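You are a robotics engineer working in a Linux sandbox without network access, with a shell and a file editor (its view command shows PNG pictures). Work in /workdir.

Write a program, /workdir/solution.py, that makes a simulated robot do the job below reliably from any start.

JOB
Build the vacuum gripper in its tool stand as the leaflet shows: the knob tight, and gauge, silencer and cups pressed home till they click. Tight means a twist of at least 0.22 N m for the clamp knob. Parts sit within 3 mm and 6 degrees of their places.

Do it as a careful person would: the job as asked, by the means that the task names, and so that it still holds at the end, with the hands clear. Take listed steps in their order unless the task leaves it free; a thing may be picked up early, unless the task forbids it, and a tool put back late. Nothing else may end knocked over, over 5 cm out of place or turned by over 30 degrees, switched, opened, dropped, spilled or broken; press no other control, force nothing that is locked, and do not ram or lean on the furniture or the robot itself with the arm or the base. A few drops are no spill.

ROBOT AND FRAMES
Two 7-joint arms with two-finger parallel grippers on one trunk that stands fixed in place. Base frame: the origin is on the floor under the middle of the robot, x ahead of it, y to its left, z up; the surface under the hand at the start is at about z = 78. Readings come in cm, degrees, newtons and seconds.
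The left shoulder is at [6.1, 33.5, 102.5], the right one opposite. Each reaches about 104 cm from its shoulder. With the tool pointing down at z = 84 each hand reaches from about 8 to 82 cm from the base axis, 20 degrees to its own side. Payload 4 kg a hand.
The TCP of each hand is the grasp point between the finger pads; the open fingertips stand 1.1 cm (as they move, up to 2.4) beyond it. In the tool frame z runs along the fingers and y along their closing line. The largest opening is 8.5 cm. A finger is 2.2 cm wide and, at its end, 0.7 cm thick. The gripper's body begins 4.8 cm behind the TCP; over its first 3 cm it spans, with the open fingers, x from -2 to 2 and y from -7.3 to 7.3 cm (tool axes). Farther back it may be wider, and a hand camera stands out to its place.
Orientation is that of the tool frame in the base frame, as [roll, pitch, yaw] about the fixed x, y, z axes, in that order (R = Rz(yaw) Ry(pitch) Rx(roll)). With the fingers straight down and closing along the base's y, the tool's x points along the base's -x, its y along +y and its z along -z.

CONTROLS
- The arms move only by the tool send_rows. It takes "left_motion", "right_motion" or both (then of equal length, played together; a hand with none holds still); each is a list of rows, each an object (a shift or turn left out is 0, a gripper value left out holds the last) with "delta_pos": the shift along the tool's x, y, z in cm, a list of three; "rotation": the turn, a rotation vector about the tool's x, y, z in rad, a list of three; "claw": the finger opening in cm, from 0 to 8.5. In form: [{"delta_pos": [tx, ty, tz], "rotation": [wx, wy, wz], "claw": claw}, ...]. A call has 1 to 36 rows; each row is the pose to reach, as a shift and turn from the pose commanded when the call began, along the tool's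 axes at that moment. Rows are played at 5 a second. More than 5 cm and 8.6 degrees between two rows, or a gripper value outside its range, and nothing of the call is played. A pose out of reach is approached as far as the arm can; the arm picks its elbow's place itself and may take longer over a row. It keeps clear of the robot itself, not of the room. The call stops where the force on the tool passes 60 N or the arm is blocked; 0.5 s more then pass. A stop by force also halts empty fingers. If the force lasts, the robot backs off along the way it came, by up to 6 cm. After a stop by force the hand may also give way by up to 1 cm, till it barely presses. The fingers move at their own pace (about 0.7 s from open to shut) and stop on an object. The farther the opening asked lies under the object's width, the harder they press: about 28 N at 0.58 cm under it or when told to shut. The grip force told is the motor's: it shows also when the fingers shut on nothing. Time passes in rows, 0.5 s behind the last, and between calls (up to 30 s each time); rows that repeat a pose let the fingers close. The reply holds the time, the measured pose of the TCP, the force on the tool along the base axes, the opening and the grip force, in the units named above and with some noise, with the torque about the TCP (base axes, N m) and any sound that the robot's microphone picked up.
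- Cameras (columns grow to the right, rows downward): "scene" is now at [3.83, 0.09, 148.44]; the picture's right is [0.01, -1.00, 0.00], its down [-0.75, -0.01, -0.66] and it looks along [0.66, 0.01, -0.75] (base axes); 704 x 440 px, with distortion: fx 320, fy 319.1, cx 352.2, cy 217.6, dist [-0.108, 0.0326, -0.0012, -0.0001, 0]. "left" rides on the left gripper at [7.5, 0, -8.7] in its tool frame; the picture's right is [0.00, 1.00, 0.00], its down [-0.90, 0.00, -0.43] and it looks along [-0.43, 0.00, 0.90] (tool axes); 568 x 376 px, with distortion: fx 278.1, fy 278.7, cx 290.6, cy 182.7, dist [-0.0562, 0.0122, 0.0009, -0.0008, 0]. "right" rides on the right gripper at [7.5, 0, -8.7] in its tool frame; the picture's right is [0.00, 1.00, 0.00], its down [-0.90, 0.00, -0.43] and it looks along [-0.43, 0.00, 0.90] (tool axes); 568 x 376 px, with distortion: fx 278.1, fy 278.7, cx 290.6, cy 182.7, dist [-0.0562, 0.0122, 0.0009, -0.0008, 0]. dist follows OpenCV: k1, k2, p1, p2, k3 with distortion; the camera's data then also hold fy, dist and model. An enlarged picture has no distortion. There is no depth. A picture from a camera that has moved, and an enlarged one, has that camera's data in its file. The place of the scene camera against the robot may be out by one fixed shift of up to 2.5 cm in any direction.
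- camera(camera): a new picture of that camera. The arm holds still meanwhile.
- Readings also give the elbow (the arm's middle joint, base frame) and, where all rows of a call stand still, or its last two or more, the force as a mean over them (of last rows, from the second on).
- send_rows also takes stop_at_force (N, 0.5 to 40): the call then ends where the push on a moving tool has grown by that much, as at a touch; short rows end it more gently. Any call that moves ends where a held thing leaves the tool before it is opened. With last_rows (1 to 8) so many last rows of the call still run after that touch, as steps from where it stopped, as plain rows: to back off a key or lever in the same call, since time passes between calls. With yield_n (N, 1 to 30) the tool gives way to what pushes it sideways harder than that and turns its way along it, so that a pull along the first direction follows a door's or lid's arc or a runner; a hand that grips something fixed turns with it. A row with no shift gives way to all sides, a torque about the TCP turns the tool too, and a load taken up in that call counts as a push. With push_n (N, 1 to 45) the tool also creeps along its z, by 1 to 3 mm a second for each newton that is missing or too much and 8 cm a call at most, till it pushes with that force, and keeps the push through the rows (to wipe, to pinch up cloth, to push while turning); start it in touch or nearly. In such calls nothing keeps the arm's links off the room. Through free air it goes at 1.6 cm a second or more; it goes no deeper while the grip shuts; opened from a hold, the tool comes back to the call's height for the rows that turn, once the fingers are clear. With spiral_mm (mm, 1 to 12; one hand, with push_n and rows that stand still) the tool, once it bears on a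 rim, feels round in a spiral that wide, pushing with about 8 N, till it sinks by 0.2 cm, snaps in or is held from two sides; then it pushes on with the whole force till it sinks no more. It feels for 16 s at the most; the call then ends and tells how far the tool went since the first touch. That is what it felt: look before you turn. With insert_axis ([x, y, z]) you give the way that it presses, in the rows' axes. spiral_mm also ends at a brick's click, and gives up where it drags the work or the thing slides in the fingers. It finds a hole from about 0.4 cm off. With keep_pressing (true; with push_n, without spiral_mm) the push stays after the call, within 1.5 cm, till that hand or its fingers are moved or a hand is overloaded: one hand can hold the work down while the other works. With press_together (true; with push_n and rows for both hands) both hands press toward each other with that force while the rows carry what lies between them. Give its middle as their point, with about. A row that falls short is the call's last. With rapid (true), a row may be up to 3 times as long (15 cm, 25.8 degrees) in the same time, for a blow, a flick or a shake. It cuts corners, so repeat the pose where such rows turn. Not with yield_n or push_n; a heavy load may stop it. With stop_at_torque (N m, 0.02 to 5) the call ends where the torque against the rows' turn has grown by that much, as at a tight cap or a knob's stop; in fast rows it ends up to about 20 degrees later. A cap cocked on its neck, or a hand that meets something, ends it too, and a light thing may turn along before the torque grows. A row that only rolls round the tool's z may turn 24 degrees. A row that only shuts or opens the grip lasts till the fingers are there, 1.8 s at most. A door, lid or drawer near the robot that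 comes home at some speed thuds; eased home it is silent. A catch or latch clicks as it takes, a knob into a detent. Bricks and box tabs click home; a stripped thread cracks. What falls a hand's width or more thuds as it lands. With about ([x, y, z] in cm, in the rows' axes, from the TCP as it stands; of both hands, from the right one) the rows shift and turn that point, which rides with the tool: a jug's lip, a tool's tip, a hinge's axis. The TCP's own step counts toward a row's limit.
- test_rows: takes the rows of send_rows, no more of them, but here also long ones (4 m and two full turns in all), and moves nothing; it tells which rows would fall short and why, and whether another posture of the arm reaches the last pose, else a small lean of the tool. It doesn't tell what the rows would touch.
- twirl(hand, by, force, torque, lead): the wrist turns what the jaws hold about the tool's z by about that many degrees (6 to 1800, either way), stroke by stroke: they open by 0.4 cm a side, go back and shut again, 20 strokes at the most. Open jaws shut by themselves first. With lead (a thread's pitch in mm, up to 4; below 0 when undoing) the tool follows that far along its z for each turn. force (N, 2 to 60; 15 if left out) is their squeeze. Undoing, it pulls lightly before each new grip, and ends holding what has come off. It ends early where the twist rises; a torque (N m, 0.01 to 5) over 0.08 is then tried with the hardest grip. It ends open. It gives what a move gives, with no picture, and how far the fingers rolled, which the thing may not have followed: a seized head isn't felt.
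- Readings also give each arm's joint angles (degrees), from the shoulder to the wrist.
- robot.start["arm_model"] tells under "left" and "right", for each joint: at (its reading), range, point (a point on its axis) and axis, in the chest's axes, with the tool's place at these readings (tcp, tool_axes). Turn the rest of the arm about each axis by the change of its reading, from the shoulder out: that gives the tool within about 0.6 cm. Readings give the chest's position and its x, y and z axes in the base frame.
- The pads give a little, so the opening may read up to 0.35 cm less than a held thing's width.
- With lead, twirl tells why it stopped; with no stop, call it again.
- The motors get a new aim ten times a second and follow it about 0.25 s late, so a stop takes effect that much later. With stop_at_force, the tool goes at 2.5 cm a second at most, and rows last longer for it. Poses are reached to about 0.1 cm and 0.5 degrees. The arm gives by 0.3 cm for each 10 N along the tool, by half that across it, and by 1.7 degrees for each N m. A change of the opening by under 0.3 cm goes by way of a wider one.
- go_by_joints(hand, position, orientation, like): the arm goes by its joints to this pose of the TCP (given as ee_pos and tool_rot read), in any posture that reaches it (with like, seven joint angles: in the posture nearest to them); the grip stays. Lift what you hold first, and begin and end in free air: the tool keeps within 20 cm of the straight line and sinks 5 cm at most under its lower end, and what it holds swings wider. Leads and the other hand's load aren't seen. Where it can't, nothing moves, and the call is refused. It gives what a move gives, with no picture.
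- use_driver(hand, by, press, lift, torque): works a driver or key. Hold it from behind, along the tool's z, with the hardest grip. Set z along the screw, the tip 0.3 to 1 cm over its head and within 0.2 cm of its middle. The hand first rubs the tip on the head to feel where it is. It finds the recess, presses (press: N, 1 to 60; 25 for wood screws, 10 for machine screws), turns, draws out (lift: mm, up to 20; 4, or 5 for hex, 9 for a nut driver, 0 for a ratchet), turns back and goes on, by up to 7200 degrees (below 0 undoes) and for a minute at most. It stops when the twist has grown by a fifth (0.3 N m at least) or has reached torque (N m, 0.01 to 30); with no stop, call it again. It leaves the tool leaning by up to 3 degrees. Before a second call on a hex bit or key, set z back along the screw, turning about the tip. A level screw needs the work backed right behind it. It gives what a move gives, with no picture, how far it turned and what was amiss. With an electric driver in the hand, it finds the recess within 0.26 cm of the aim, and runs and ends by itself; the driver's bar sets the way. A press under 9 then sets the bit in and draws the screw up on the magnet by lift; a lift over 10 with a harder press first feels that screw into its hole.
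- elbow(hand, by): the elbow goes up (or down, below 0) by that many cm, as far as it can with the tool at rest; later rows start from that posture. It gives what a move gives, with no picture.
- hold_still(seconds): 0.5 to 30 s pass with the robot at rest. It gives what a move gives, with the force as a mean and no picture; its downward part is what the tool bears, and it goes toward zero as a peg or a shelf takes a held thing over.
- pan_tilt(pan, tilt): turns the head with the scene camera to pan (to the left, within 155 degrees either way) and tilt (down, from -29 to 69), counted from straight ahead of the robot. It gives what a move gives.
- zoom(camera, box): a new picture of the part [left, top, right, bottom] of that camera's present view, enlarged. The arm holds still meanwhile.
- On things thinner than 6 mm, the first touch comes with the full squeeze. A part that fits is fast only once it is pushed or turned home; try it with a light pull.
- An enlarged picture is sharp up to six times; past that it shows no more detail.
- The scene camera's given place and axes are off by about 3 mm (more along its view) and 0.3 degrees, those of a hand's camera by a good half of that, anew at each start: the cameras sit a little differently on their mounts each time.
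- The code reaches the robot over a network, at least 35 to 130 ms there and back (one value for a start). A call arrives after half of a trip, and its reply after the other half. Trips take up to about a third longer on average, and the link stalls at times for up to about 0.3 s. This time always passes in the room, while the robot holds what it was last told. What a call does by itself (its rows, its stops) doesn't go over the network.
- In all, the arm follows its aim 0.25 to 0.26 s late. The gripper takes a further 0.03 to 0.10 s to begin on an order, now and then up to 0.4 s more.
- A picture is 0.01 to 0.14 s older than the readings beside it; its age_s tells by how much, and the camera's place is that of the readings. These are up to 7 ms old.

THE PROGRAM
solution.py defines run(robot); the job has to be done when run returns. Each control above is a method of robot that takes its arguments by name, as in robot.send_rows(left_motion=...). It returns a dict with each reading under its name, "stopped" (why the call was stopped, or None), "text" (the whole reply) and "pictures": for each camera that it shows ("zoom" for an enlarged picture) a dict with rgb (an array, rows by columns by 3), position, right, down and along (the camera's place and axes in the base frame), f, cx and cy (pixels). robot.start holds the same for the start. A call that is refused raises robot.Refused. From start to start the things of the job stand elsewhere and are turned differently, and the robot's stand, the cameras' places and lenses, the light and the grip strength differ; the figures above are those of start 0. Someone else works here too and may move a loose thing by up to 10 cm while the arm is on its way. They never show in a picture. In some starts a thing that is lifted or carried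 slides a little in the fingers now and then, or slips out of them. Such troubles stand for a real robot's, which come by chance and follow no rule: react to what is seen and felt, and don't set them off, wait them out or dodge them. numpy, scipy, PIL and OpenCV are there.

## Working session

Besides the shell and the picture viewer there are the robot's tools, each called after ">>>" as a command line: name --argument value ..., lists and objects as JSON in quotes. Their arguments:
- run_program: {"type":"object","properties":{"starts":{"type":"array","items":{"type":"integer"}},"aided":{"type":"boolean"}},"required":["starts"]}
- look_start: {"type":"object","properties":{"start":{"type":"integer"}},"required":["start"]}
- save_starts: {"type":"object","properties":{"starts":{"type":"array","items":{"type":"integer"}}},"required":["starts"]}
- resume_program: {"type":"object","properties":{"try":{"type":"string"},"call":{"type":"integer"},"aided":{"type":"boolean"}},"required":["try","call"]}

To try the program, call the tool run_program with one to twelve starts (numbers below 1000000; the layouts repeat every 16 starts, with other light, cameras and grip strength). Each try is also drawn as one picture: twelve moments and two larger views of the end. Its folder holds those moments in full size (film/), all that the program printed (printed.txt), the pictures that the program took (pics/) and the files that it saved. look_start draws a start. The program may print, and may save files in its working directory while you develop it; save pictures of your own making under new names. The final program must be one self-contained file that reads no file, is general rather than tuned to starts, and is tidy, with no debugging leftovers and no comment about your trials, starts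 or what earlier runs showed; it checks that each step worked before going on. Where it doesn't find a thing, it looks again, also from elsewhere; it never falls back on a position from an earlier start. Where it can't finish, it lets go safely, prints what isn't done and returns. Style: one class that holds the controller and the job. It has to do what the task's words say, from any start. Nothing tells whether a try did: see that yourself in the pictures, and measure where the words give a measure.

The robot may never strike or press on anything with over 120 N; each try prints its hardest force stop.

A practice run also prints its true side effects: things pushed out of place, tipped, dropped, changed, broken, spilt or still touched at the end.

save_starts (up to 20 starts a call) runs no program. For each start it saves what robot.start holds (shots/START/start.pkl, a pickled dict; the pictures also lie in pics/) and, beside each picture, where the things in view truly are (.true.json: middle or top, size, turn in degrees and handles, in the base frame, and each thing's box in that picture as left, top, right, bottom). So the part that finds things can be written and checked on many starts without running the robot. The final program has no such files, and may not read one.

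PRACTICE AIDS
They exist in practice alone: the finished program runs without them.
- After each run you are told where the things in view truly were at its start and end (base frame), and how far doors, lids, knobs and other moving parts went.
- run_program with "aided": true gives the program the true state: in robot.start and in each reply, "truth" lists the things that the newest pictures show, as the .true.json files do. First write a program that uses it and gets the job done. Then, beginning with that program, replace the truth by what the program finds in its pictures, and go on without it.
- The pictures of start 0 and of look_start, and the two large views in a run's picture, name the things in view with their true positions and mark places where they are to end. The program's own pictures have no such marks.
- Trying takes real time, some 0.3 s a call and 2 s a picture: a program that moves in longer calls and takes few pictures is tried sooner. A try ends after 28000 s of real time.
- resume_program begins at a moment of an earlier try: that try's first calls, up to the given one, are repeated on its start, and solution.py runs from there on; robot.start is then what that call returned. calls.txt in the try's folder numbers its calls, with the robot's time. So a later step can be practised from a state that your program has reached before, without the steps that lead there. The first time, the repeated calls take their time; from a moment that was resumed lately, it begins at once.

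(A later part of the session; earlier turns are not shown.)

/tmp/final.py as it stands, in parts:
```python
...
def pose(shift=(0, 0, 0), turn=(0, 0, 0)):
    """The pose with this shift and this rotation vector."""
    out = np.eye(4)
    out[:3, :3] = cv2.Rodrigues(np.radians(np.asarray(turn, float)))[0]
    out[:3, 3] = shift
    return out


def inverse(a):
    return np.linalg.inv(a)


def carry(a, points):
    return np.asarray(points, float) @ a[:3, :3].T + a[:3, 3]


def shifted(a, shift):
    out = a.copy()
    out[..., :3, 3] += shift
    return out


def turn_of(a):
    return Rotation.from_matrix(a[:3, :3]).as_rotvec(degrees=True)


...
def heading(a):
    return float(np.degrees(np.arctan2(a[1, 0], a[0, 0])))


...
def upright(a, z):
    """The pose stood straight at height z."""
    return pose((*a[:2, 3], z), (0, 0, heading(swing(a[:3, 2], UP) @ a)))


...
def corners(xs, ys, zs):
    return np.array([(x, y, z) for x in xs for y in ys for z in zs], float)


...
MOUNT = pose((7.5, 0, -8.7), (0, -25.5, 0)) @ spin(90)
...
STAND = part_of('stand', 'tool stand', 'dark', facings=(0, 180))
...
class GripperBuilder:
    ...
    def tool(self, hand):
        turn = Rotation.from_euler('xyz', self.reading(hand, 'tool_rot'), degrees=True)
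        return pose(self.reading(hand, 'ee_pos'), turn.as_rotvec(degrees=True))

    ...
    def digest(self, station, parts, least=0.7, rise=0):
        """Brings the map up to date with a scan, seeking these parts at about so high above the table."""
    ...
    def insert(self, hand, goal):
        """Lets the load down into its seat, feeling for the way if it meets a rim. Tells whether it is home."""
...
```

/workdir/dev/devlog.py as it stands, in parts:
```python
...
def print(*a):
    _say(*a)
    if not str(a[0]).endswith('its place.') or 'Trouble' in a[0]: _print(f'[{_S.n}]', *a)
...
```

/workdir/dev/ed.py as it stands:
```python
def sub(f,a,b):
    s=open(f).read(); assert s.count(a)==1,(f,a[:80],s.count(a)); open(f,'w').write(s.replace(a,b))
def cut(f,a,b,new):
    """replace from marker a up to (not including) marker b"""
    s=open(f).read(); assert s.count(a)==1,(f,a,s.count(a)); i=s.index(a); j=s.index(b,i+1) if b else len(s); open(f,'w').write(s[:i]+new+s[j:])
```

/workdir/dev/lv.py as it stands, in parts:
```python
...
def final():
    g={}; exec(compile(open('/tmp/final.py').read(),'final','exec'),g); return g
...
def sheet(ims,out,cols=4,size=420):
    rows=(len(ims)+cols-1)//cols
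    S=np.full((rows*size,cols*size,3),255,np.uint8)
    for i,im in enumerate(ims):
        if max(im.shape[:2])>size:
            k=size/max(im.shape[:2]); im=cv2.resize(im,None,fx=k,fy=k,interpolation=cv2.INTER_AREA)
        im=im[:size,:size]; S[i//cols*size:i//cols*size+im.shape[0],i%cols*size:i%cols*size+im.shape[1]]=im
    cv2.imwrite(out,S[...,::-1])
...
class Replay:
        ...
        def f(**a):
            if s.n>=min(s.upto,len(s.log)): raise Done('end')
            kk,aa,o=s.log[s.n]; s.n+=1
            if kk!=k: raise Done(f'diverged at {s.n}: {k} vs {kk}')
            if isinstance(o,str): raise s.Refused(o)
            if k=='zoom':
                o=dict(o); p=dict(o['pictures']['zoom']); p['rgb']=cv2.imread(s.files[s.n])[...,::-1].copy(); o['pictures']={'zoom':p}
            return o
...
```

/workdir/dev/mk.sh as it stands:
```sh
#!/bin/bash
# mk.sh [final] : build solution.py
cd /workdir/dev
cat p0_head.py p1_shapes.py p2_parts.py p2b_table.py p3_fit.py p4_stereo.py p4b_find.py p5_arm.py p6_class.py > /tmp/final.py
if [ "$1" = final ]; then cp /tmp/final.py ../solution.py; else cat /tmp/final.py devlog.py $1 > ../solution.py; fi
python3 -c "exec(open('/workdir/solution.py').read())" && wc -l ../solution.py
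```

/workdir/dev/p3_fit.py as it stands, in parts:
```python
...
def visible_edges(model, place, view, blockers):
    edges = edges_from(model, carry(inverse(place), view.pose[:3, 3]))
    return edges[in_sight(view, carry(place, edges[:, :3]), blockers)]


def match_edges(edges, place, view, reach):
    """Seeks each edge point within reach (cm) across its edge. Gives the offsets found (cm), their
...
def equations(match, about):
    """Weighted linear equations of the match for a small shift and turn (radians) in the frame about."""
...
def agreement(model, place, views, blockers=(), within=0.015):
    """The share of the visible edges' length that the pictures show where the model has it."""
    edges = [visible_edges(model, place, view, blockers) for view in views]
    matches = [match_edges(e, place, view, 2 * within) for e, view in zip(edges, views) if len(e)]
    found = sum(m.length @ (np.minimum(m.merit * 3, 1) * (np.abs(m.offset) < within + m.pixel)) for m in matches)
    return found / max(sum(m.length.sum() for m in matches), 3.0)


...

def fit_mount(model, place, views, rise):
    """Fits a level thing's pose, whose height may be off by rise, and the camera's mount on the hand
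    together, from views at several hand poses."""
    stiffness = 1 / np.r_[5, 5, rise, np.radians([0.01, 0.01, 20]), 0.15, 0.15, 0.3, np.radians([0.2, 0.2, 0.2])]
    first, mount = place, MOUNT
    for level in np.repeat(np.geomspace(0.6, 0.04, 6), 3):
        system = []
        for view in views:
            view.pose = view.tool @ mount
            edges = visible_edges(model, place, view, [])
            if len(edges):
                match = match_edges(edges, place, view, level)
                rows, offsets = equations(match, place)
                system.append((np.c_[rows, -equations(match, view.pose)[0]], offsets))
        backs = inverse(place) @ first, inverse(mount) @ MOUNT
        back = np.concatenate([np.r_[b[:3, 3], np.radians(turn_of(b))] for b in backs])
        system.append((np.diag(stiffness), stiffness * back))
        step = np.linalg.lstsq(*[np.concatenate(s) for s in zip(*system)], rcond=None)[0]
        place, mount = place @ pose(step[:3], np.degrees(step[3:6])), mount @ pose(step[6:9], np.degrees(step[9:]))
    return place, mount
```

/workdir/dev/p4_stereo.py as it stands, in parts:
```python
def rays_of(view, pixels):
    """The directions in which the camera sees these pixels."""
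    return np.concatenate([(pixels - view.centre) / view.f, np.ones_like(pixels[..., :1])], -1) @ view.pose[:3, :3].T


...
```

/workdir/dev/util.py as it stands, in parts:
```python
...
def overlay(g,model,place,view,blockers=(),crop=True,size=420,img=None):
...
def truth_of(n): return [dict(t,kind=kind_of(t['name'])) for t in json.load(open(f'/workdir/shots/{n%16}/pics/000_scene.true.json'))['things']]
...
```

```bash
cd /workdir/dev; python3 - <<'E'
from ed import *
cut('p3_fit.py','def fit_mount','\ndef rays_of' if False else None,'''def fit_mount(model, place, views, rise):
    """Fits a level thing's pose, whose height may be off by rise, and the camera's mount on the hand
    together, from views at several hand poses. Height and the camera's depth are hard to tell apart,
    so the depth is held as long as the fit is coarse."""
    slack = np.r_[5, 5, rise, np.radians([0.01, 0.01, 20]), 0.15, 0.15, 0.3, np.radians([0.2, 0.2, 0.2])]
    first, mount = place, MOUNT
    for level in np.repeat(np.geomspace(0.5, 0.04, 7), 3):
        system, stiffness = [], 1 / slack
        stiffness[8] *= (level / 0.04) ** 3
        for view in views:
            view.pose = view.tool @ mount
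            edges = visible_edges(model, place, view, [])
            if len(edges):
                match = match_edges(edges, place, view, level)
                rows, offsets = equations(match, place)
                system.append((np.c_[rows, -equations(match, view.pose)[0]], offsets))
        backs = inverse(place) @ first, inverse(mount) @ MOUNT
        back = np.concatenate([np.r_[b[:3, 3], np.radians(turn_of(b))] for b in backs])
        system.append((np.diag(stiffness), stiffness * back))
        step = np.linalg.lstsq(*[np.concatenate(s) for s in zip(*system)], rcond=None)[0]
        place, mount = place @ pose(step[:3], np.degrees(step[3:6])), mount @ pose(step[6:9], np.degrees(step[9:]))
    return place, mount


''')
E
./mk.sh
cat > t19.py <<'E'
import os; os.environ['OMP_NUM_THREADS']='1'
from lv import *
import json, time
cv2.setNumThreads(1)
g=final(); globals().update({k:g[k] for k in ('MOUNT','inverse','carry','STAND','fit_mount','upright','locate','heading','pose','agreement','turn_of','Bag','spin')})
np.set_printoptions(suppress=True,precision=2,linewidth=200)
def load(f):
    pic=json.load(open(f[:-3]+'json')); pic['rgb']=cv2.imread(f)[...,::-1].copy()
    v=g['view_of'](pic); v.rgb=pic['rgb']
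    v.tool=v.pose@inverse(MOUNT); v.blockers=[(g['hand_model'](8.5,False),v.tool)]
    return v
def job(run):
    n=int(run.split('start')[1]); fs=sorted(glob.glob(run+'/pics/*_zoom.png'),key=lambda f:int(os.path.basename(f).split('_')[0]))
    t=[t for t in truth_of(n) if t['kind']=='stand'][0]
    rng=np.random.default_rng(n); out=[]
    if len(fs)<23: return run,[]
    for k in range(6):
        vs=[load(f) for f in fs[18:23]]
        off=rng.normal(0,0.12,3)
        for v in vs: v.tool[:3,3]+=off
        st=pose((*(np.array(t['centre'][:2])+rng.normal(0,0.15,2)),78),(0,0,t['yaw']+rng.normal(0,0.7)+180*(k%2)))
        p,m=fit_mount(STAND.model,st,vs,1.0)
        out.append((round(agreement(STAND.model,p,vs),2),round(m[2,3],2)))
    return run,out
from multiprocessing import Pool
with Pool(2) as P:
    for run,out in P.imap(job,sorted(glob.glob('/workdir/runs/019*')+glob.glob('/workdir/runs/018*'))): print(run[-12:],' '.join(f'{a:.2f}/{b:.2f}' for a,b in out),flush=True)
E
python3 t19.py
```

```text
1598 ../solution.py
018_start101 0.92/-8.88 0.62/-8.77 0.88/-8.92 0.60/-8.73 0.38/-8.84 0.41/-8.77
018_start105 0.89/-8.79 0.63/-8.71 0.89/-8.79 0.63/-8.71 0.89/-8.79 0.63/-8.71
018_start110 0.87/-8.68 0.64/-8.68 0.87/-8.68 0.57/-8.65 0.87/-8.68 0.64/-8.68
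/018_start97 0.85/-8.79 0.68/-8.84 0.85/-8.79 0.38/-8.69 0.53/-8.74 0.49/-8.66
019_start112 0.88/-8.67 0.54/-8.68 0.88/-8.67 0.42/-8.62 0.36/-8.65 0.61/-8.68
019_start114 0.43/-8.57 0.70/-8.82 0.89/-8.75 0.51/-8.80 0.48/-8.73 0.70/-8.82
019_start115 0.94/-8.82 0.70/-8.75 0.94/-8.83 0.70/-8.75 0.94/-8.82 0.54/-8.80
019_start116 0.90/-8.98 0.42/-8.58 0.77/-8.99 0.63/-9.13 0.83/-8.93 0.47/-8.76
019_start118 0.93/-8.71 0.69/-8.71 0.93/-8.71 0.69/-8.71 0.93/-8.71 0.54/-8.75
019_start119 0.95/-8.93 0.70/-8.84 0.95/-8.93 0.70/-8.83 0.95/-8.92 0.69/-8.85
019_start120 0.89/-8.67 0.66/-8.71 0.89/-8.67 0.65/-8.73 0.89/-8.67 0.65/-8.73
019_start122 0.84/-8.76 0.64/-8.82 0.87/-8.73 0.65/-8.78 0.87/-8.73 0.65/-8.80
019_start123 0.88/-8.72 0.66/-8.71 0.60/-8.57 0.66/-8.71 0.88/-8.71 0.41/-8.68
019_start124 0.92/-8.75 0.56/-8.77 0.55/-8.83 0.66/-8.69 0.92/-8.75 0.65/-8.69
019_start125 0.51/-8.58 0.69/-8.40 0.50/-8.62 0.50/-8.47 0.65/-8.59 0.67/-8.47
019_start127 0.92/-8.61 0.68/-8.63 0.93/-8.61 0.69/-8.62 0.92/-8.61 0.68/-8.63
```

```bash
cd /workdir/dev; cat > t20.py <<'E'
import os; os.environ['OMP_NUM_THREADS']='1'
from lv import *
import json, time
cv2.setNumThreads(1)
g=final(); globals().update({k:g[k] for k in ('MOUNT','inverse','carry','STAND','fit_mount','upright','locate','heading','pose','agreement','turn_of','Bag','spin')})
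np.set_printoptions(suppress=True,precision=2,linewidth=200)
def load(f,bal,h):
    pic=json.load(open(f[:-3]+'json')); pic['rgb']=cv2.imread(f)[...,::-1].copy()
    v=g['view_of'](pic); v.rgb=pic['rgb']
    if h not in bal:
        t=np.median(v.image[:v.size[1]//2].reshape(-1,3),0); bal[h]=np.float32(g['TABLE_COLOUR']*t[1]/t)
    v.tool=v.pose@inverse(MOUNT); v.balance=bal[h]; v.blockers=[(g['hand_model'](8.5,False),v.tool)]
    return v
def files(run): return sorted(glob.glob(run+'/pics/*_zoom.png'),key=lambda f:int(os.path.basename(f).split('_')[0]))
class R: start=pickle.load(open('/workdir/shots/15/start.pkl','rb'))
def job(run):
    fs=files(run); bal={}
    b=g['GripperBuilder'](R)
    for i,(x,y) in enumerate(g['STATIONS']):
        vs=[load(f,bal,int(y<0)) for f in fs[3*i:3*i+3]][::-1]
        for v in vs: v.free=g['free_pixels'](v)
        pts=carry(inverse(vs[0].pose),g['relief'](vs[0],vs[1:],78))
        b.stations.append(Bag(hand=b.hands[y<0],at=np.array([x,y]),views=vs,points=pts))
        b.digest(b.stations[-1],[STAND],0.8)
    return run,[(t.pose,t.score) for t in b.things],bal
if __name__=='__main__':
    from multiprocessing import Pool
    out={}
    with Pool(2) as P:
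        for run,th,bal in P.imap(job,sorted(glob.glob('/workdir/runs/019*')+glob.glob('/workdir/runs/018*'))):
            n=int(run.split('start')[1]); t=[t for t in truth_of(n) if t['kind']=='stand'][0]
            print(run[-12:],t['centre'],t['yaw'],[(p[:3,3],round(heading(p),1),round(s,2)) for p,s in th],len(files(run)),flush=True); out[run]=(th,bal)
    pickle.dump(out,open('/tmp/stands.pkl','wb'))
E
time python3 t20.py
```

```text
018_start101 [61.3, -2.5, 78.8] -91.0 [(array([61.23, -2.27, 78.01]), -90.6, np.float64(1.52))] 106
018_start105 [69.7, 9.8, 78.8] 88.0 [(array([69.75,  9.55, 77.93]), 88.2, np.float64(1.3))] 259
018_start110 [59.0, 10.9, 78.8] 46.0 [(array([58.94, 10.87, 77.95]), 45.4, np.float64(1.55))] 212
/018_start97 [56.6, -2.3, 78.8] -94.0 [(array([56.73, -2.6 , 78.1 ]), -94.0, np.float64(1.56))] 118
019_start112 [67.0, -2.2, 78.8] -86.0 [(array([67.02, -2.51, 78.35]), -86.2, np.float64(1.59))] 28
019_start114 [66.3, 8.0, 78.8] -90.0 [(array([66.43,  7.96, 77.72]), -89.8, np.float64(1.59))] 28
019_start115 [64.4, -2.7, 78.8] -99.0 [(array([63.87, -2.65, 77.92]), -99.7, np.float64(1.24))] 28
019_start116 [66.5, -3.0, 78.8] 9.0 [(array([66.82, -3.43, 77.66]), 8.8, np.float64(1.34))] 28
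019_start118 [62.9, 2.7, 78.8] -89.0 [(array([62.89,  2.81, 78.09]), -88.9, np.float64(1.63))] 28
019_start119 [64.7, -1.7, 78.8] -103.0 [(array([64.79, -1.6 , 78.18]), -103.2, np.float64(1.63))] 28
019_start120 [58.9, 1.6, 78.8] 25.0 [(array([58.9 ,  1.7 , 78.01]), 25.2, np.float64(1.68))] 28
019_start122 [69.0, 6.4, 78.8] 98.0 [(array([68.86,  6.74, 77.97]), 97.4, np.float64(1.47))] 28
019_start123 [56.3, 6.8, 78.8] 74.0 [(array([56.48,  6.88, 78.12]), 74.1, np.float64(1.59))] 28
019_start124 [68.0, 10.3, 78.8] 87.0 [(array([67.97, 10.13, 77.96]), 87.0, np.float64(1.66))] 113
019_start125 [61.8, 6.0, 78.8] -92.0 [(array([61.97,  5.75, 78.42]), -92.3, np.float64(1.63))] 28
019_start127 [62.1, -0.4, 78.8] -92.0 [(array([62.3 , -0.51, 77.9 ]), -91.4, np.float64(1.57))] 41
real	2m45.785s
user	5m17.314s
sys	0m2.532s
```

```bash
cd /workdir/dev; cat > t21.py <<'E'
from t20 import *
S=pickle.load(open('/tmp/stands.pkl','rb'))
def job2(run):
    fs=files(run); th,bal=S[run]; rng=np.random.default_rng(1); out=[]
    for k in range(4):
        vs=[load(f,bal,0) for f in fs[18:23]]
        off=rng.normal(0,0.12,3)
        for v in vs: v.tool[:3,3]+=off
        st=g['shifted'](th[0][0],off)
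        z=(78,st[2,3])[k%2]
        p,m=fit_mount(STAND.model,upright(st,z),vs,1.0)
        out.append((round(agreement(STAND.model,p,vs),2),round(m[2,3],2)))
    return run,out
from multiprocessing import Pool
with Pool(2) as P:
    for run,out in P.imap(job2,S): print(run[-12:],' '.join(f'{a:.2f}/{b:.2f}' for a,b in out),flush=True)
E
time python3 t21.py
```

```text
018_start101 0.88/-8.92 0.88/-8.92 0.88/-8.92 0.88/-8.92
018_start105 0.89/-8.79 0.89/-8.79 0.89/-8.79 0.89/-8.79
018_start110 0.87/-8.68 0.87/-8.68 0.87/-8.68 0.87/-8.68
/018_start97 0.85/-8.79 0.85/-8.79 0.85/-8.79 0.85/-8.79
019_start112 0.88/-8.68 0.89/-8.64 0.88/-8.68 0.89/-8.64
019_start114 0.91/-8.86 0.48/-8.73 0.91/-8.87 0.48/-8.73
019_start115 0.41/-8.75 0.42/-8.79 0.41/-8.75 0.42/-8.79
019_start116 0.52/-8.79 0.52/-8.77 0.51/-8.79 0.52/-8.77
019_start118 0.93/-8.71 0.93/-8.71 0.93/-8.71 0.93/-8.71
019_start119 0.95/-8.93 0.95/-8.93 0.95/-8.93 0.95/-8.93
019_start120 0.89/-8.67 0.89/-8.67 0.89/-8.67 0.89/-8.67
019_start122 0.87/-8.73 0.87/-8.73 0.87/-8.73 0.87/-8.73
019_start123 0.88/-8.72 0.88/-8.72 0.88/-8.72 0.88/-8.72
019_start124 0.92/-8.75 0.92/-8.75 0.92/-8.75 0.92/-8.75
019_start125 0.50/-8.63 0.92/-8.54 0.50/-8.63 0.92/-8.54
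019_start127 0.92/-8.61 0.92/-8.61 0.92/-8.61 0.92/-8.61
real	0m25.849s
user	0m48.058s
sys	0m1.180s
```

```bash
cd /workdir/dev; cat > t21.py <<'E'
from t20 import *
S=pickle.load(open('/tmp/stands.pkl','rb'))
exec('''
def fit_mount(model, place, mount, views, rise):
    slack = np.r_[5, 5, rise, np.radians([0.01, 0.01, 20]), 0.15, 0.15, 0.3, np.radians([0.2, 0.2, 0.2])]
    first = place
    for level in np.repeat(np.geomspace(0.3, 0.04, 5), 3):
        system, stiffness = [], 1 / slack
        stiffness[8:] *= (level / 0.04) ** 3
        for view in views:
            view.pose = view.tool @ mount
            edges = visible_edges(model, place, view, [])
            if len(edges):
                match = match_edges(edges, place, view, level)
                rows, offsets = equations(match, place)
                system.append((np.c_[rows, -equations(match, view.pose)[0]], offsets))
        backs = inverse(place) @ first, inverse(mount) @ MOUNT
        back = np.concatenate([np.r_[b[:3, 3], np.radians(turn_of(b))] for b in backs])
        system.append((np.diag(stiffness), stiffness * back))
        step = np.linalg.lstsq(*[np.concatenate(s) for s in zip(*system)], rcond=None)[0]
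        place, mount = place @ pose(step[:3], np.degrees(step[3:6])), mount @ pose(step[6:9], np.degrees(step[9:]))
    return place, mount

def rough_mount(model, place, views):
    steps, rows, shifts = np.arange(-0.9, 1, 0.15), [], []
    for view in views:
        view.pose = view.tool @ MOUNT
        edges = visible_edges(model, place, view, [])
        def merit(shift):
            m = match_edges(edges, shifted(place, shift), view, 0.1)
            return m.merit @ m.length
        shift = max(corners(steps, steps, (0,)), key=merit)
        across = view.pose[:3, :2].T
        rows.append(np.c_[across, -np.eye(2)]); shifts.append(across @ shift)
    rows.append(np.diag([0.01, 0.01, 0.15, 0.05, 0.05])); shifts.append(np.zeros(5))
    step = np.linalg.lstsq(np.vstack(rows), np.concatenate(shifts), rcond=None)[0]
    return shifted(place, step[:3]), MOUNT @ pose((*step[3:], 0))
''',g)
def job2(run):
    fs=files(run); th,bal=S[run]; rng=np.random.default_rng(len(fs)+int(run[-2:])); out=[]
    for k in range(6):
        vs=[load(f,bal,0) for f in (fs[18:23] if k<4 or len(fs)==41 else fs[23:28])]
        off=rng.normal(0,0.12,3); D=pose(rng.normal(0,[.1,.1,.15]),rng.normal(0,.12,3))
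        for v in vs: v.tool[:3,3]+=off; v.tool=v.tool@MOUNT@D@inverse(MOUNT)
        st=g['shifted'](th[0][0],off+rng.normal(0,0.1,3)); t=time.time()
        p,m=g['rough_mount'](STAND.model,upright(st,78),vs)
        p,m=g['fit_mount'](STAND.model,p,m,vs,1.0)
        out.append((round(agreement(STAND.model,p,vs),2),round((MOUNT@D@inverse(MOUNT)@m)[2,3],2)))
    return run,out,time.time()-t
from multiprocessing import Pool
with Pool(2) as P:
    for run,out,t in P.imap(job2,S): print(run[-12:],' '.join(f'{a:.2f}/{b:.2f}' for a,b in out),round(t,1),flush=True)
E
time python3 t21.py
```

```text
018_start101 0.81/-8.75 0.85/-8.98 0.87/-8.96 0.84/-8.88 0.82/-8.86 0.81/-8.91 2.1
018_start105 0.89/-8.71 0.88/-8.81 0.90/-8.71 0.88/-8.64 0.88/-8.64 0.87/-8.73 2.5
018_start110 0.85/-8.69 0.88/-8.62 0.85/-8.72 0.86/-8.62 0.86/-8.69 0.92/-8.90 2.0
/018_start97 0.90/-9.00 0.83/-8.73 0.90/-8.91 0.90/-9.00 0.94/-8.71 0.92/-8.85 1.8
019_start112 0.80/-8.82 0.86/-8.73 0.82/-8.87 0.83/-8.76 0.87/-8.56 0.84/-8.60 1.8
019_start114 0.93/-8.98 0.92/-8.98 0.87/-8.82 0.82/-8.62 0.92/-8.61 0.91/-8.62 1.9
019_start115 0.93/-8.78 0.95/-8.82 0.94/-8.83 0.93/-8.82 0.80/-8.96 0.68/-8.74 2.4
019_start116 0.74/-8.85 0.70/-8.69 0.73/-8.89 0.79/-8.97 0.88/-8.75 0.88/-8.75 1.9
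019_start118 0.92/-8.75 0.93/-8.75 0.94/-8.68 0.94/-8.69 0.89/-8.96 0.88/-8.95 2.4
019_start119 0.96/-8.95 0.96/-8.97 0.70/-8.67 0.89/-8.87 0.92/-8.69 0.83/-8.84 2.4
019_start120 0.88/-8.88 0.88/-8.56 0.87/-8.50 0.88/-8.59 0.85/-8.86 0.86/-8.65 2.7
019_start122 0.86/-8.83 0.87/-8.74 0.87/-8.82 0.87/-8.86 0.10/-8.45 0.08/-9.11 2.4
019_start123 0.89/-8.84 0.87/-8.72 0.78/-8.55 0.68/-8.53 0.93/-8.87 0.93/-8.83 1.9
019_start124 0.90/-8.80 0.88/-8.60 0.88/-8.60 0.89/-8.62 0.90/-8.62 0.88/-8.42 1.7
019_start125 0.91/-8.51 0.80/-8.78 0.81/-8.75 0.90/-8.55 0.93/-8.81 0.90/-8.72 2.0
019_start127 0.94/-8.57 0.93/-8.57 0.93/-8.61 0.95/-8.57 0.82/-8.74 0.88/-8.70 2.0
real	1m47.543s
user	3m30.033s
sys	0m1.030s
```

```bash
cd /workdir/dev; cat > /tmp/q.py <<'E'
import sys; sys.path.insert(0,'/workdir/dev')
from t20 import *
S=pickle.load(open('/tmp/stands.pkl','rb'))
ims=[]
for run in ('/workdir/runs/019_start122','/workdir/runs/019_start116'):
    fs=files(run); th,bal=S[run]
    for f in fs[18:28]:
        v=load(f,bal,0); ims.append(overlay(g,STAND.model,th[0][0],v,crop=False,size=380))
sheet(ims,'/tmp/a.png',5,380)
E
python3 /tmp/q.py; sed -n 45,90p ../runs/019_start122/calls.txt | tr '\n' ';'
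```

```text
sed: can't read ../runs/019_start122/calls.txt: No such file or directory
```

View /tmp/a.png

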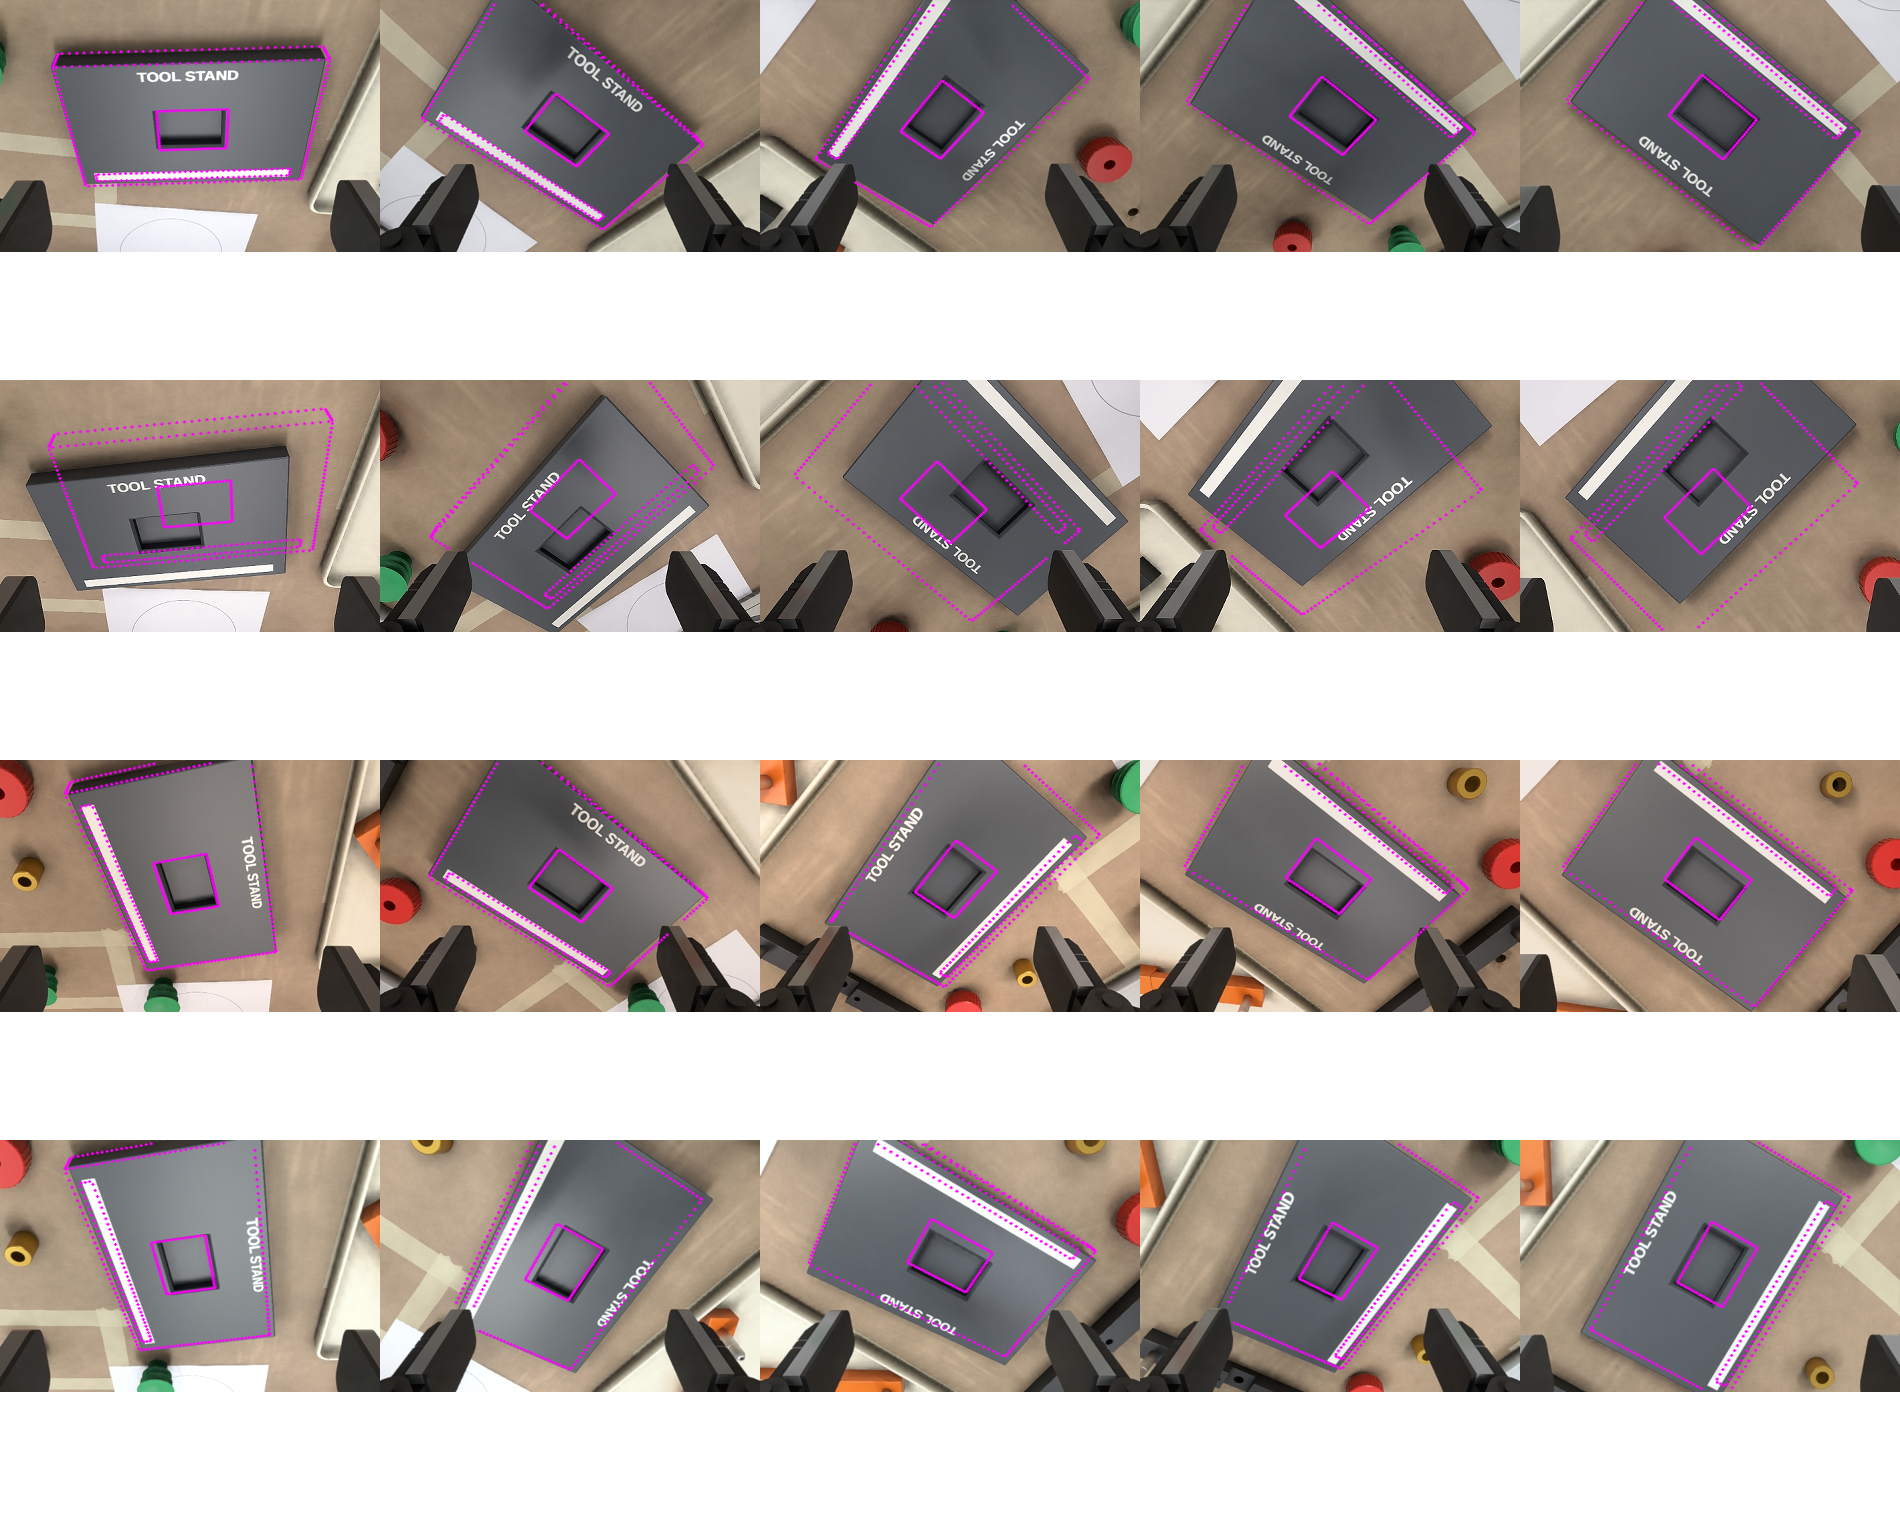

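```bash
cd /workdir; ls runs/019_start122 runs/019_start122/film 2>/dev/null | head -20; ls runs/019_start122/pics | grep png | tr '\n' ' '; grep -h "host" runs/019_start124/dev.txt runs/018_start97/dev.txt runs/018_start101/dev.txt | awk '{print $4, $NF}' | sort | awk '{a[$1]=a[$1]" "$2} END{for(k in a) print k, a[k]}'; cat runs/019_start124/dev.txt | cut -c1-210 | head -70
```

```text
runs/019_start122:
pics
printed.txt
solution.py
000_left.png 000_right.png 000_scene.png 006_zoom.png 009_zoom.png 011_zoom.png 015_zoom.png 017_zoom.png 019_zoom.png 023_zoom.png 025_zoom.png 028_zoom.png 032_zoom.png 034_zoom.png 036_zoom.png 043_zoom.png 046_zoom.png 048_zoom.png 052_zoom.png 054_zoom.png 056_zoom.png 063_zoom.png 066_zoom.png 070_zoom.png 074_zoom.png 077_zoom.png 090_zoom.png 095_zoom.png 099_zoom.png 102_zoom.png 106_zoom.png orange  0.84 0.88 0.89 0.9 0.91 0.92 0.92 0.92 0.93 0.94 0.94 0.94 0.94 0.94 0.94 0.94 0.95 0.95 0.95 0.96 0.97 0.98 0.99 0.99
flange  0.0 0.0 0.0 0.46 0.73 0.82 0.91 0.93 0.95 0.96 1.0 1.0
stand  0.82 0.86 0.87 0.9 0.95 0.97
block  0.85 0.88 0.91 0.93 0.93 0.93 0.93 0.94 0.94 0.95 0.96 0.96 0.96 0.97 0.97 0.98 0.99 1.0
black  0.66 0.77 0.79 0.79 0.8 0.81 0.81 0.81 0.82 0.83 0.83 0.83 0.83 0.83 0.84 0.84 0.85 0.85 0.85 0.85 0.86 0.86 0.87 0.88 0.88 0.88 0.89 0.89 0.89 0.92
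[63 94s]   locate stand [67.99 10.33 78.06] y86.7 t0.1 moved [ 0. -0.  0.] m0.91 c0.90
[74 117s] elbow {'hand': 'right', 'by': 25} ->  {}
[86 135s] calib True [67.99 10.33 77.96] y86.9 t0.0 [(array([ 7.6 ,  0.09, -8.79]), array([-0.05,  0.05,  0.13])), (array([ 7.56, -0.02, -8.63]), array([-0.04,  0.07,  0.  ]))] floor 77.957
[86 135s] survey 17428 sleeve [61. -4.] t0 1.76; knob [55. -2.] t0 1.72; sleeve [ 60. -33.] t0 1.72; sleeve [ 53. -15.] t0 1.70; sleeve [72. -8.] t0 1.67; cup [ 63. -18.] t0 1.67; gauge [ 73. -24.] t0 1.60; cup
[86 135s] plan flange left c3.7 hold(0, 0, 3.8) take [53.4 10.9 83. ] y-165 lean[-0.  0.] -> seat [68.  10.3 84. ] y102 lean[0. 0.] (0.2s)
[93 151s]   locate flange [53.31 10.7  77.83] y11.4 t0.0 moved [-0.04 -0.13  0.02] m0.89 c0.87
[93 151s] plan flange left c0.0 hold(0, 0, 3.8) take [53.3 10.7 83.1] y-169 lean[-0. -0.] -> seat [68.  10.3 84. ] y-93 lean[0. 0.] (0.2s)
[101 173s]   grip [-0.01 -0.    0.  ] [-0.   0.6 -1.4] [0.88] w 0.83 37.6
[101 173s]   host stand [ 0.05  0.01 -0.  ] [-0.   0.  -0.2] 0.97
[104 179s] send_rows {'push_n': 9} ->  {}
[105 183s]   insert True err [-0.02 -0.1  -0.14] F [ 0.6 -1.2  1.4] calls 4
[110 191s]   locate flange [67.99 10.27 78.63] y87.4 t0.1 moved [ 0.01 -0.11 -0.13] m0.88 c0.87
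[110 191s]   host stand [-0.09 -0.04  0.  ] [ 0.  0. -0.] 0.82
[110 191s]   seat error [-0.02  0.02 -0.13] y0.7 t0.1
[110 191s] The tool flange is in its place.
[110 191s] plan block left c1.9 hold(0, 0, 1.5) take [58.8 41.1 81.3] y-90 lean[-0.  0.] -> seat [68.  10.3 83. ] y-93 lean[0. 0.] (0.2s)
[115 203s]   locate block [58.79 41.11 78.38] y-90.1 t0.0 moved [ 0.05 -0.03 -0.13] m0.99 c0.61
[115 203s] plan block left c1.9 hold(0, 0, 1.5) take [58.8 41.1 81.2] y-90 lean[-0.  0.] -> seat [68.  10.3 83. ] y87 lean[0. 0.] (0.1s)
[124 228s]   grip [ 0.01 -0.   -0.  ] [-0.  -0.4  0.1] [0.91] w 3.4 36.9
[124 228s]   host flange [0. 0. 0.] [ 0.  0. -0.] 0.0
[126 238s]   insert True err [-0.02  0.04  0.08] F [-0.3 -0.2 -2.4] calls 2
[131 245s]   locate block [67.96 10.32 80.22] y87.5 t0.0 moved [-0.03  0.05  0.07] m0.96 c0.70
[131 245s]   host flange [0.05 0.07 0.  ] [ 0.  0. -0.] 0.95
[131 245s]   seat error [ 0.   -0.04  0.07] y0.1 t0.0
[131 245s] The ejector block is in its place.
[131 245s] plan black left c16.9 hold(-1.3, 0, 0.9) take [83.3 35.  81. ] y-61 lean[  1. -12.] -> seat [67.1 11.1 85.6] y132 lean[4. 3.] (1.2s)
[137 263s]   locate black [82.98 36.14 78.02] y119.3 t0.0 moved [-0.06 -0.    0.06] m0.92 c0.61
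[137 263s] plan black left c15.9 hold(-1.3, 0, 0.9) take [83.3 35.  81.1] y-61 lean[  1. -11.] -> seat [67.1 11.1 85.6] y132 lean[4. 3.] (1.0s)
[146 288s]   grip [-0.02  0.08  0.21] [-0.1 -0.3  0.9] [0.42 0.66 0.66] w 2.21 36.7
[146 288s]   host block [-0.02 -0.02  0.  ] [ 0.  0. -0.] 0.95
[149 294s] send_rows {'push_n': 9} ->  {}
[150 299s]   insert True err [-0.04  0.06 -0.  ] F [-0.6 -0.1  5.1] calls 4
[155 308s]   locate black [67.97 10.36 82.46] y-47.6 t0.0 moved [-0.    0.06 -0.09] m0.82 c0.81
[155 308s]   host block [ 0.04 -0.03  0.  ] [0.  0.  0.2] 0.96
[155 308s]   seat error [ 0.04  0.01 -0.09] y179.9 t0.0
[155 308s] The black cross arm is in its place.
[155 308s] plan orange left c16.2 hold(-4.3, 0, 0.9) take [66.6 32.2 81. ] y90 lean[-0.  0.] -> seat [64.8  7.5 85.2] y42 lean[0. 0.] (2.9s)
[160 321s]   locate orange [66.58 36.52 78.2 ] y89.8 t0.1 moved [ 0.   -0.02 -0.21] m0.89 c0.82
[160 321s] plan orange left c14.6 hold(-4.3, 0, 0.9) take [66.6 32.1 80.9] y90 lean[ 5. -0.] -> seat [64.7  7.4 85.3] y42 lean[ 3. -4.] (1.8s)
[168 343s]   grip [-0.09 -0.01 -0.03] [ 0.  -0.2  0.2] [0.92] w 2.18 36.8
[168 343s]   host black [-0.01 -0.03  0.  ] [0.  0.  0.1] 0.88
[171 350s] send_rows {'push_n': 9} ->  {}
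[171 352s]   insert True err [-0.04 -0.03 -0.15] F [ 0.3 -0.8  1.2] calls 3
[176 360s]   locate orange [67.92 10.35 82.54] y42.3 t0.2 moved [-0.08 -0.03 -0.02] m0.91 c0.79
[176 360s]   host black [-0.01  0.05  0.  ] [ 0.  0. -0.] 0.87
[176 360s]   seat error [ 0.03 -0.05 -0.02] y179.8 t0.2
[176 360s] The orange cross arm is in its place.
[176 360s] plan knob left c0.0 hold(0, 0, 1.2) take [55.1 -1.6 81. ] y45 lean[ 0. -0.] -> seat [67.9 10.3 86.9] y132 lean[0. 0.] (0.4s)
[181 370s]   locate knob [55.13 -1.67 77.95] y0.0 t0.0 moved [ 0.05 -0.04 -0.15] m0.93 c0.96
[181 370s] plan knob left c0.0 hold(0, 0, 1.2) take [55.1 -1.7 80.9] y60 lean[ 0. -0.] -> seat [67.9 10.3 86.9] y-123 lean[0. 0.] (0.4s)
[187 384s] elbow {'hand': 'left', 'by': 25} ->  {}
[191 400s]   grip [0.03 0.   0.01] [ 0. -0. -0.] [0.92] w 3.32 36.3
[191 400s]   host flange [-0.02 -0.03  0.  ] [ 0.  0. -0.] 1.0
[193 406s]   insert True err [-0.01 -0.04  0.72] F [-0.7  0.4  0. ] calls 2
[194 406s] twirl {'hand': 'left', 'by': 800, 'force': 15, 'torque': 0.34, 'lead': 1.25} ->  {'fingers rolled': 800.0, 'strokes': 6}
[196 471s] twirl {'hand': 'left', 'by': 800, 'force': 15, 'torque': 0.34, 'lead': 1.25} ->  {'fingers rolled': 800.0, 'strokes': 6}
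[198 535s] twirl {'hand': 'left', 'by': 800, 'force': 15, 'torque': 0.34, 'lead': 1.25} -> the twist at the wrist rose to the torque asked for {'fingers rolled': 591.0, 'strokes': 6}
[203 599s]   locate knob [67.95 10.3  84.04] y177.4 t0.0 moved [ 0.   -0.01  0.09] m0.92 c0.91
[203 599s]   host flange [-0.04  0.02  0.  ] [0. 0. 0.] 0.93
[203 599s]   seat error [ 0.03 -0.02  0.09] y90.0 t0.0
[203 599s] The clamp knob is in its place.
[203 599s] plan gauge right c12.1 hold(0, 0, 3.3) take [ 73.  -23.6  83.1] y165 lean[ -3. -10.] -> seat [67.7  4.5 86.5] y-107 lean[10. -3.] (0.5s)
[210 618s]   locate gauge [ 73.18 -23.67  78.28] y-19.9 t0.0 moved [-0.12  0.01  0.09] m0.91 c0.98
[210 618s] plan gauge right c9.5 hold(0, 0, 3.3) take [ 72.9 -23.6  83.2] y160 lean[-3. -9.] -> seat [67.8  4.5 86.5] y-92 lean[10. -0.] (1.3s)
[218 642s]   grip [0.01 0.01 0.  ] [0.  0.  0.3] [0.83 0.89 0.89] w 3.21 37.0
[218 642s]   host block [ 0.   -0.01  0.  ] [0.  0.  0.5] 0.96
[220 645s] heard snap
[220 648s]   insert True err [ 0.   -0.07 -0.06] F [-1.5 -2.   6.2] calls 2
[225 657s]   locate gauge [67.82  4.71 81.68] y88.0 t0.0 moved [-0.   -0.03  0.12] m0.83 c0.80
[225 657s]   host block [-0.02  0.02  0.  ] [0.  0.  0.1] 0.88
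```

```bash
cd /workdir/dev
cat > /tmp/q.py <<'E'
import sys; sys.path.insert(0,'/workdir/dev')
from t20 import *
for run in sorted(glob.glob('/workdir/runs/019*')+glob.glob('/workdir/runs/018*')):
    fs=files(run); row=[]
    for i in (0,3,6,9,12,15):
        im=cv2.GaussianBlur(cv2.imread(fs[i])[...,::-1].astype(np.float32),(0,0),0.8)
        t=np.median(im[:188].reshape(-1,3),0); b=g['TABLE_COLOUR']*t[1]/t
        row.append(f'{b[0]:.2f},{b[2]:.2f}({t[1]:.0f})')
    print(run[-8:],' '.join(row))
E
python3 /tmp/q.py
```

```text
start101 0.99,1.01(133) 1.01,0.97(130) 1.02,0.91(160) 0.99,1.01(152) 0.99,1.00(143) 1.00,0.99(159)
start105 1.05,0.92(156) 1.05,0.93(173) 1.06,0.91(175) 1.05,0.92(151) 1.10,0.90(157) 1.08,0.91(171)
start110 1.00,0.96(149) 1.00,0.92(137) 1.02,0.92(144) 1.00,0.96(154) 1.03,0.94(157) 1.05,0.94(170)
_start97 1.03,0.95(123) 1.02,0.95(139) 1.03,0.96(156) 1.02,0.99(135) 1.05,0.96(133) 1.10,0.96(147)
start112 1.11,0.88(161) 1.10,0.90(137) 1.10,0.89(144) 1.09,0.89(168) 1.05,0.91(129) 1.05,0.94(144)
start114 1.03,0.98(144) 1.00,0.98(129) 1.01,1.00(139) 0.99,0.99(135) 0.99,0.99(152) 0.99,1.00(151)
start115 1.08,0.92(138) 1.06,0.89(130) 1.06,0.92(130) 1.04,0.93(134) 1.03,0.94(122) 1.06,0.94(143)
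start116 1.07,0.91(175) 1.06,0.89(163) 1.05,0.93(177) 1.04,0.93(166) 1.00,0.96(165) 0.98,0.98(171)
start118 1.00,0.99(161) 0.98,0.98(160) 1.09,0.87(167) 0.99,1.01(153) 1.05,0.96(157) 1.05,0.98(154)
start119 1.04,0.99(162) 1.03,0.96(154) 1.03,0.99(164) 1.00,1.01(152) 1.06,0.98(135) 1.08,0.99(141)
start120 1.02,0.97(131) 1.02,0.95(119) 1.02,0.98(126) 1.01,1.00(130) 1.05,0.95(138) 1.06,0.95(155)
start122 1.06,0.93(139) 1.04,0.94(125) 1.05,0.94(133) 1.04,0.94(133) 1.02,0.95(138) 1.03,0.96(143)
start123 1.10,0.90(146) 1.09,0.89(161) 1.14,0.86(165) 1.09,0.92(155) 1.13,0.90(139) 1.16,0.96(144)
start124 1.08,0.96(131) 1.04,0.97(134) 1.06,0.97(138) 1.04,0.97(126) 1.07,0.96(111) 1.05,0.99(113)
start125 1.07,0.93(128) 1.05,0.92(118) 1.07,0.94(133) 1.05,0.95(124) 1.08,1.00(131) 1.11,1.00(141)
start127 1.05,0.94(155) 1.04,0.92(161) 1.06,0.94(191) 1.04,0.96(153) 1.06,0.96(132) 1.08,0.98(130)
```

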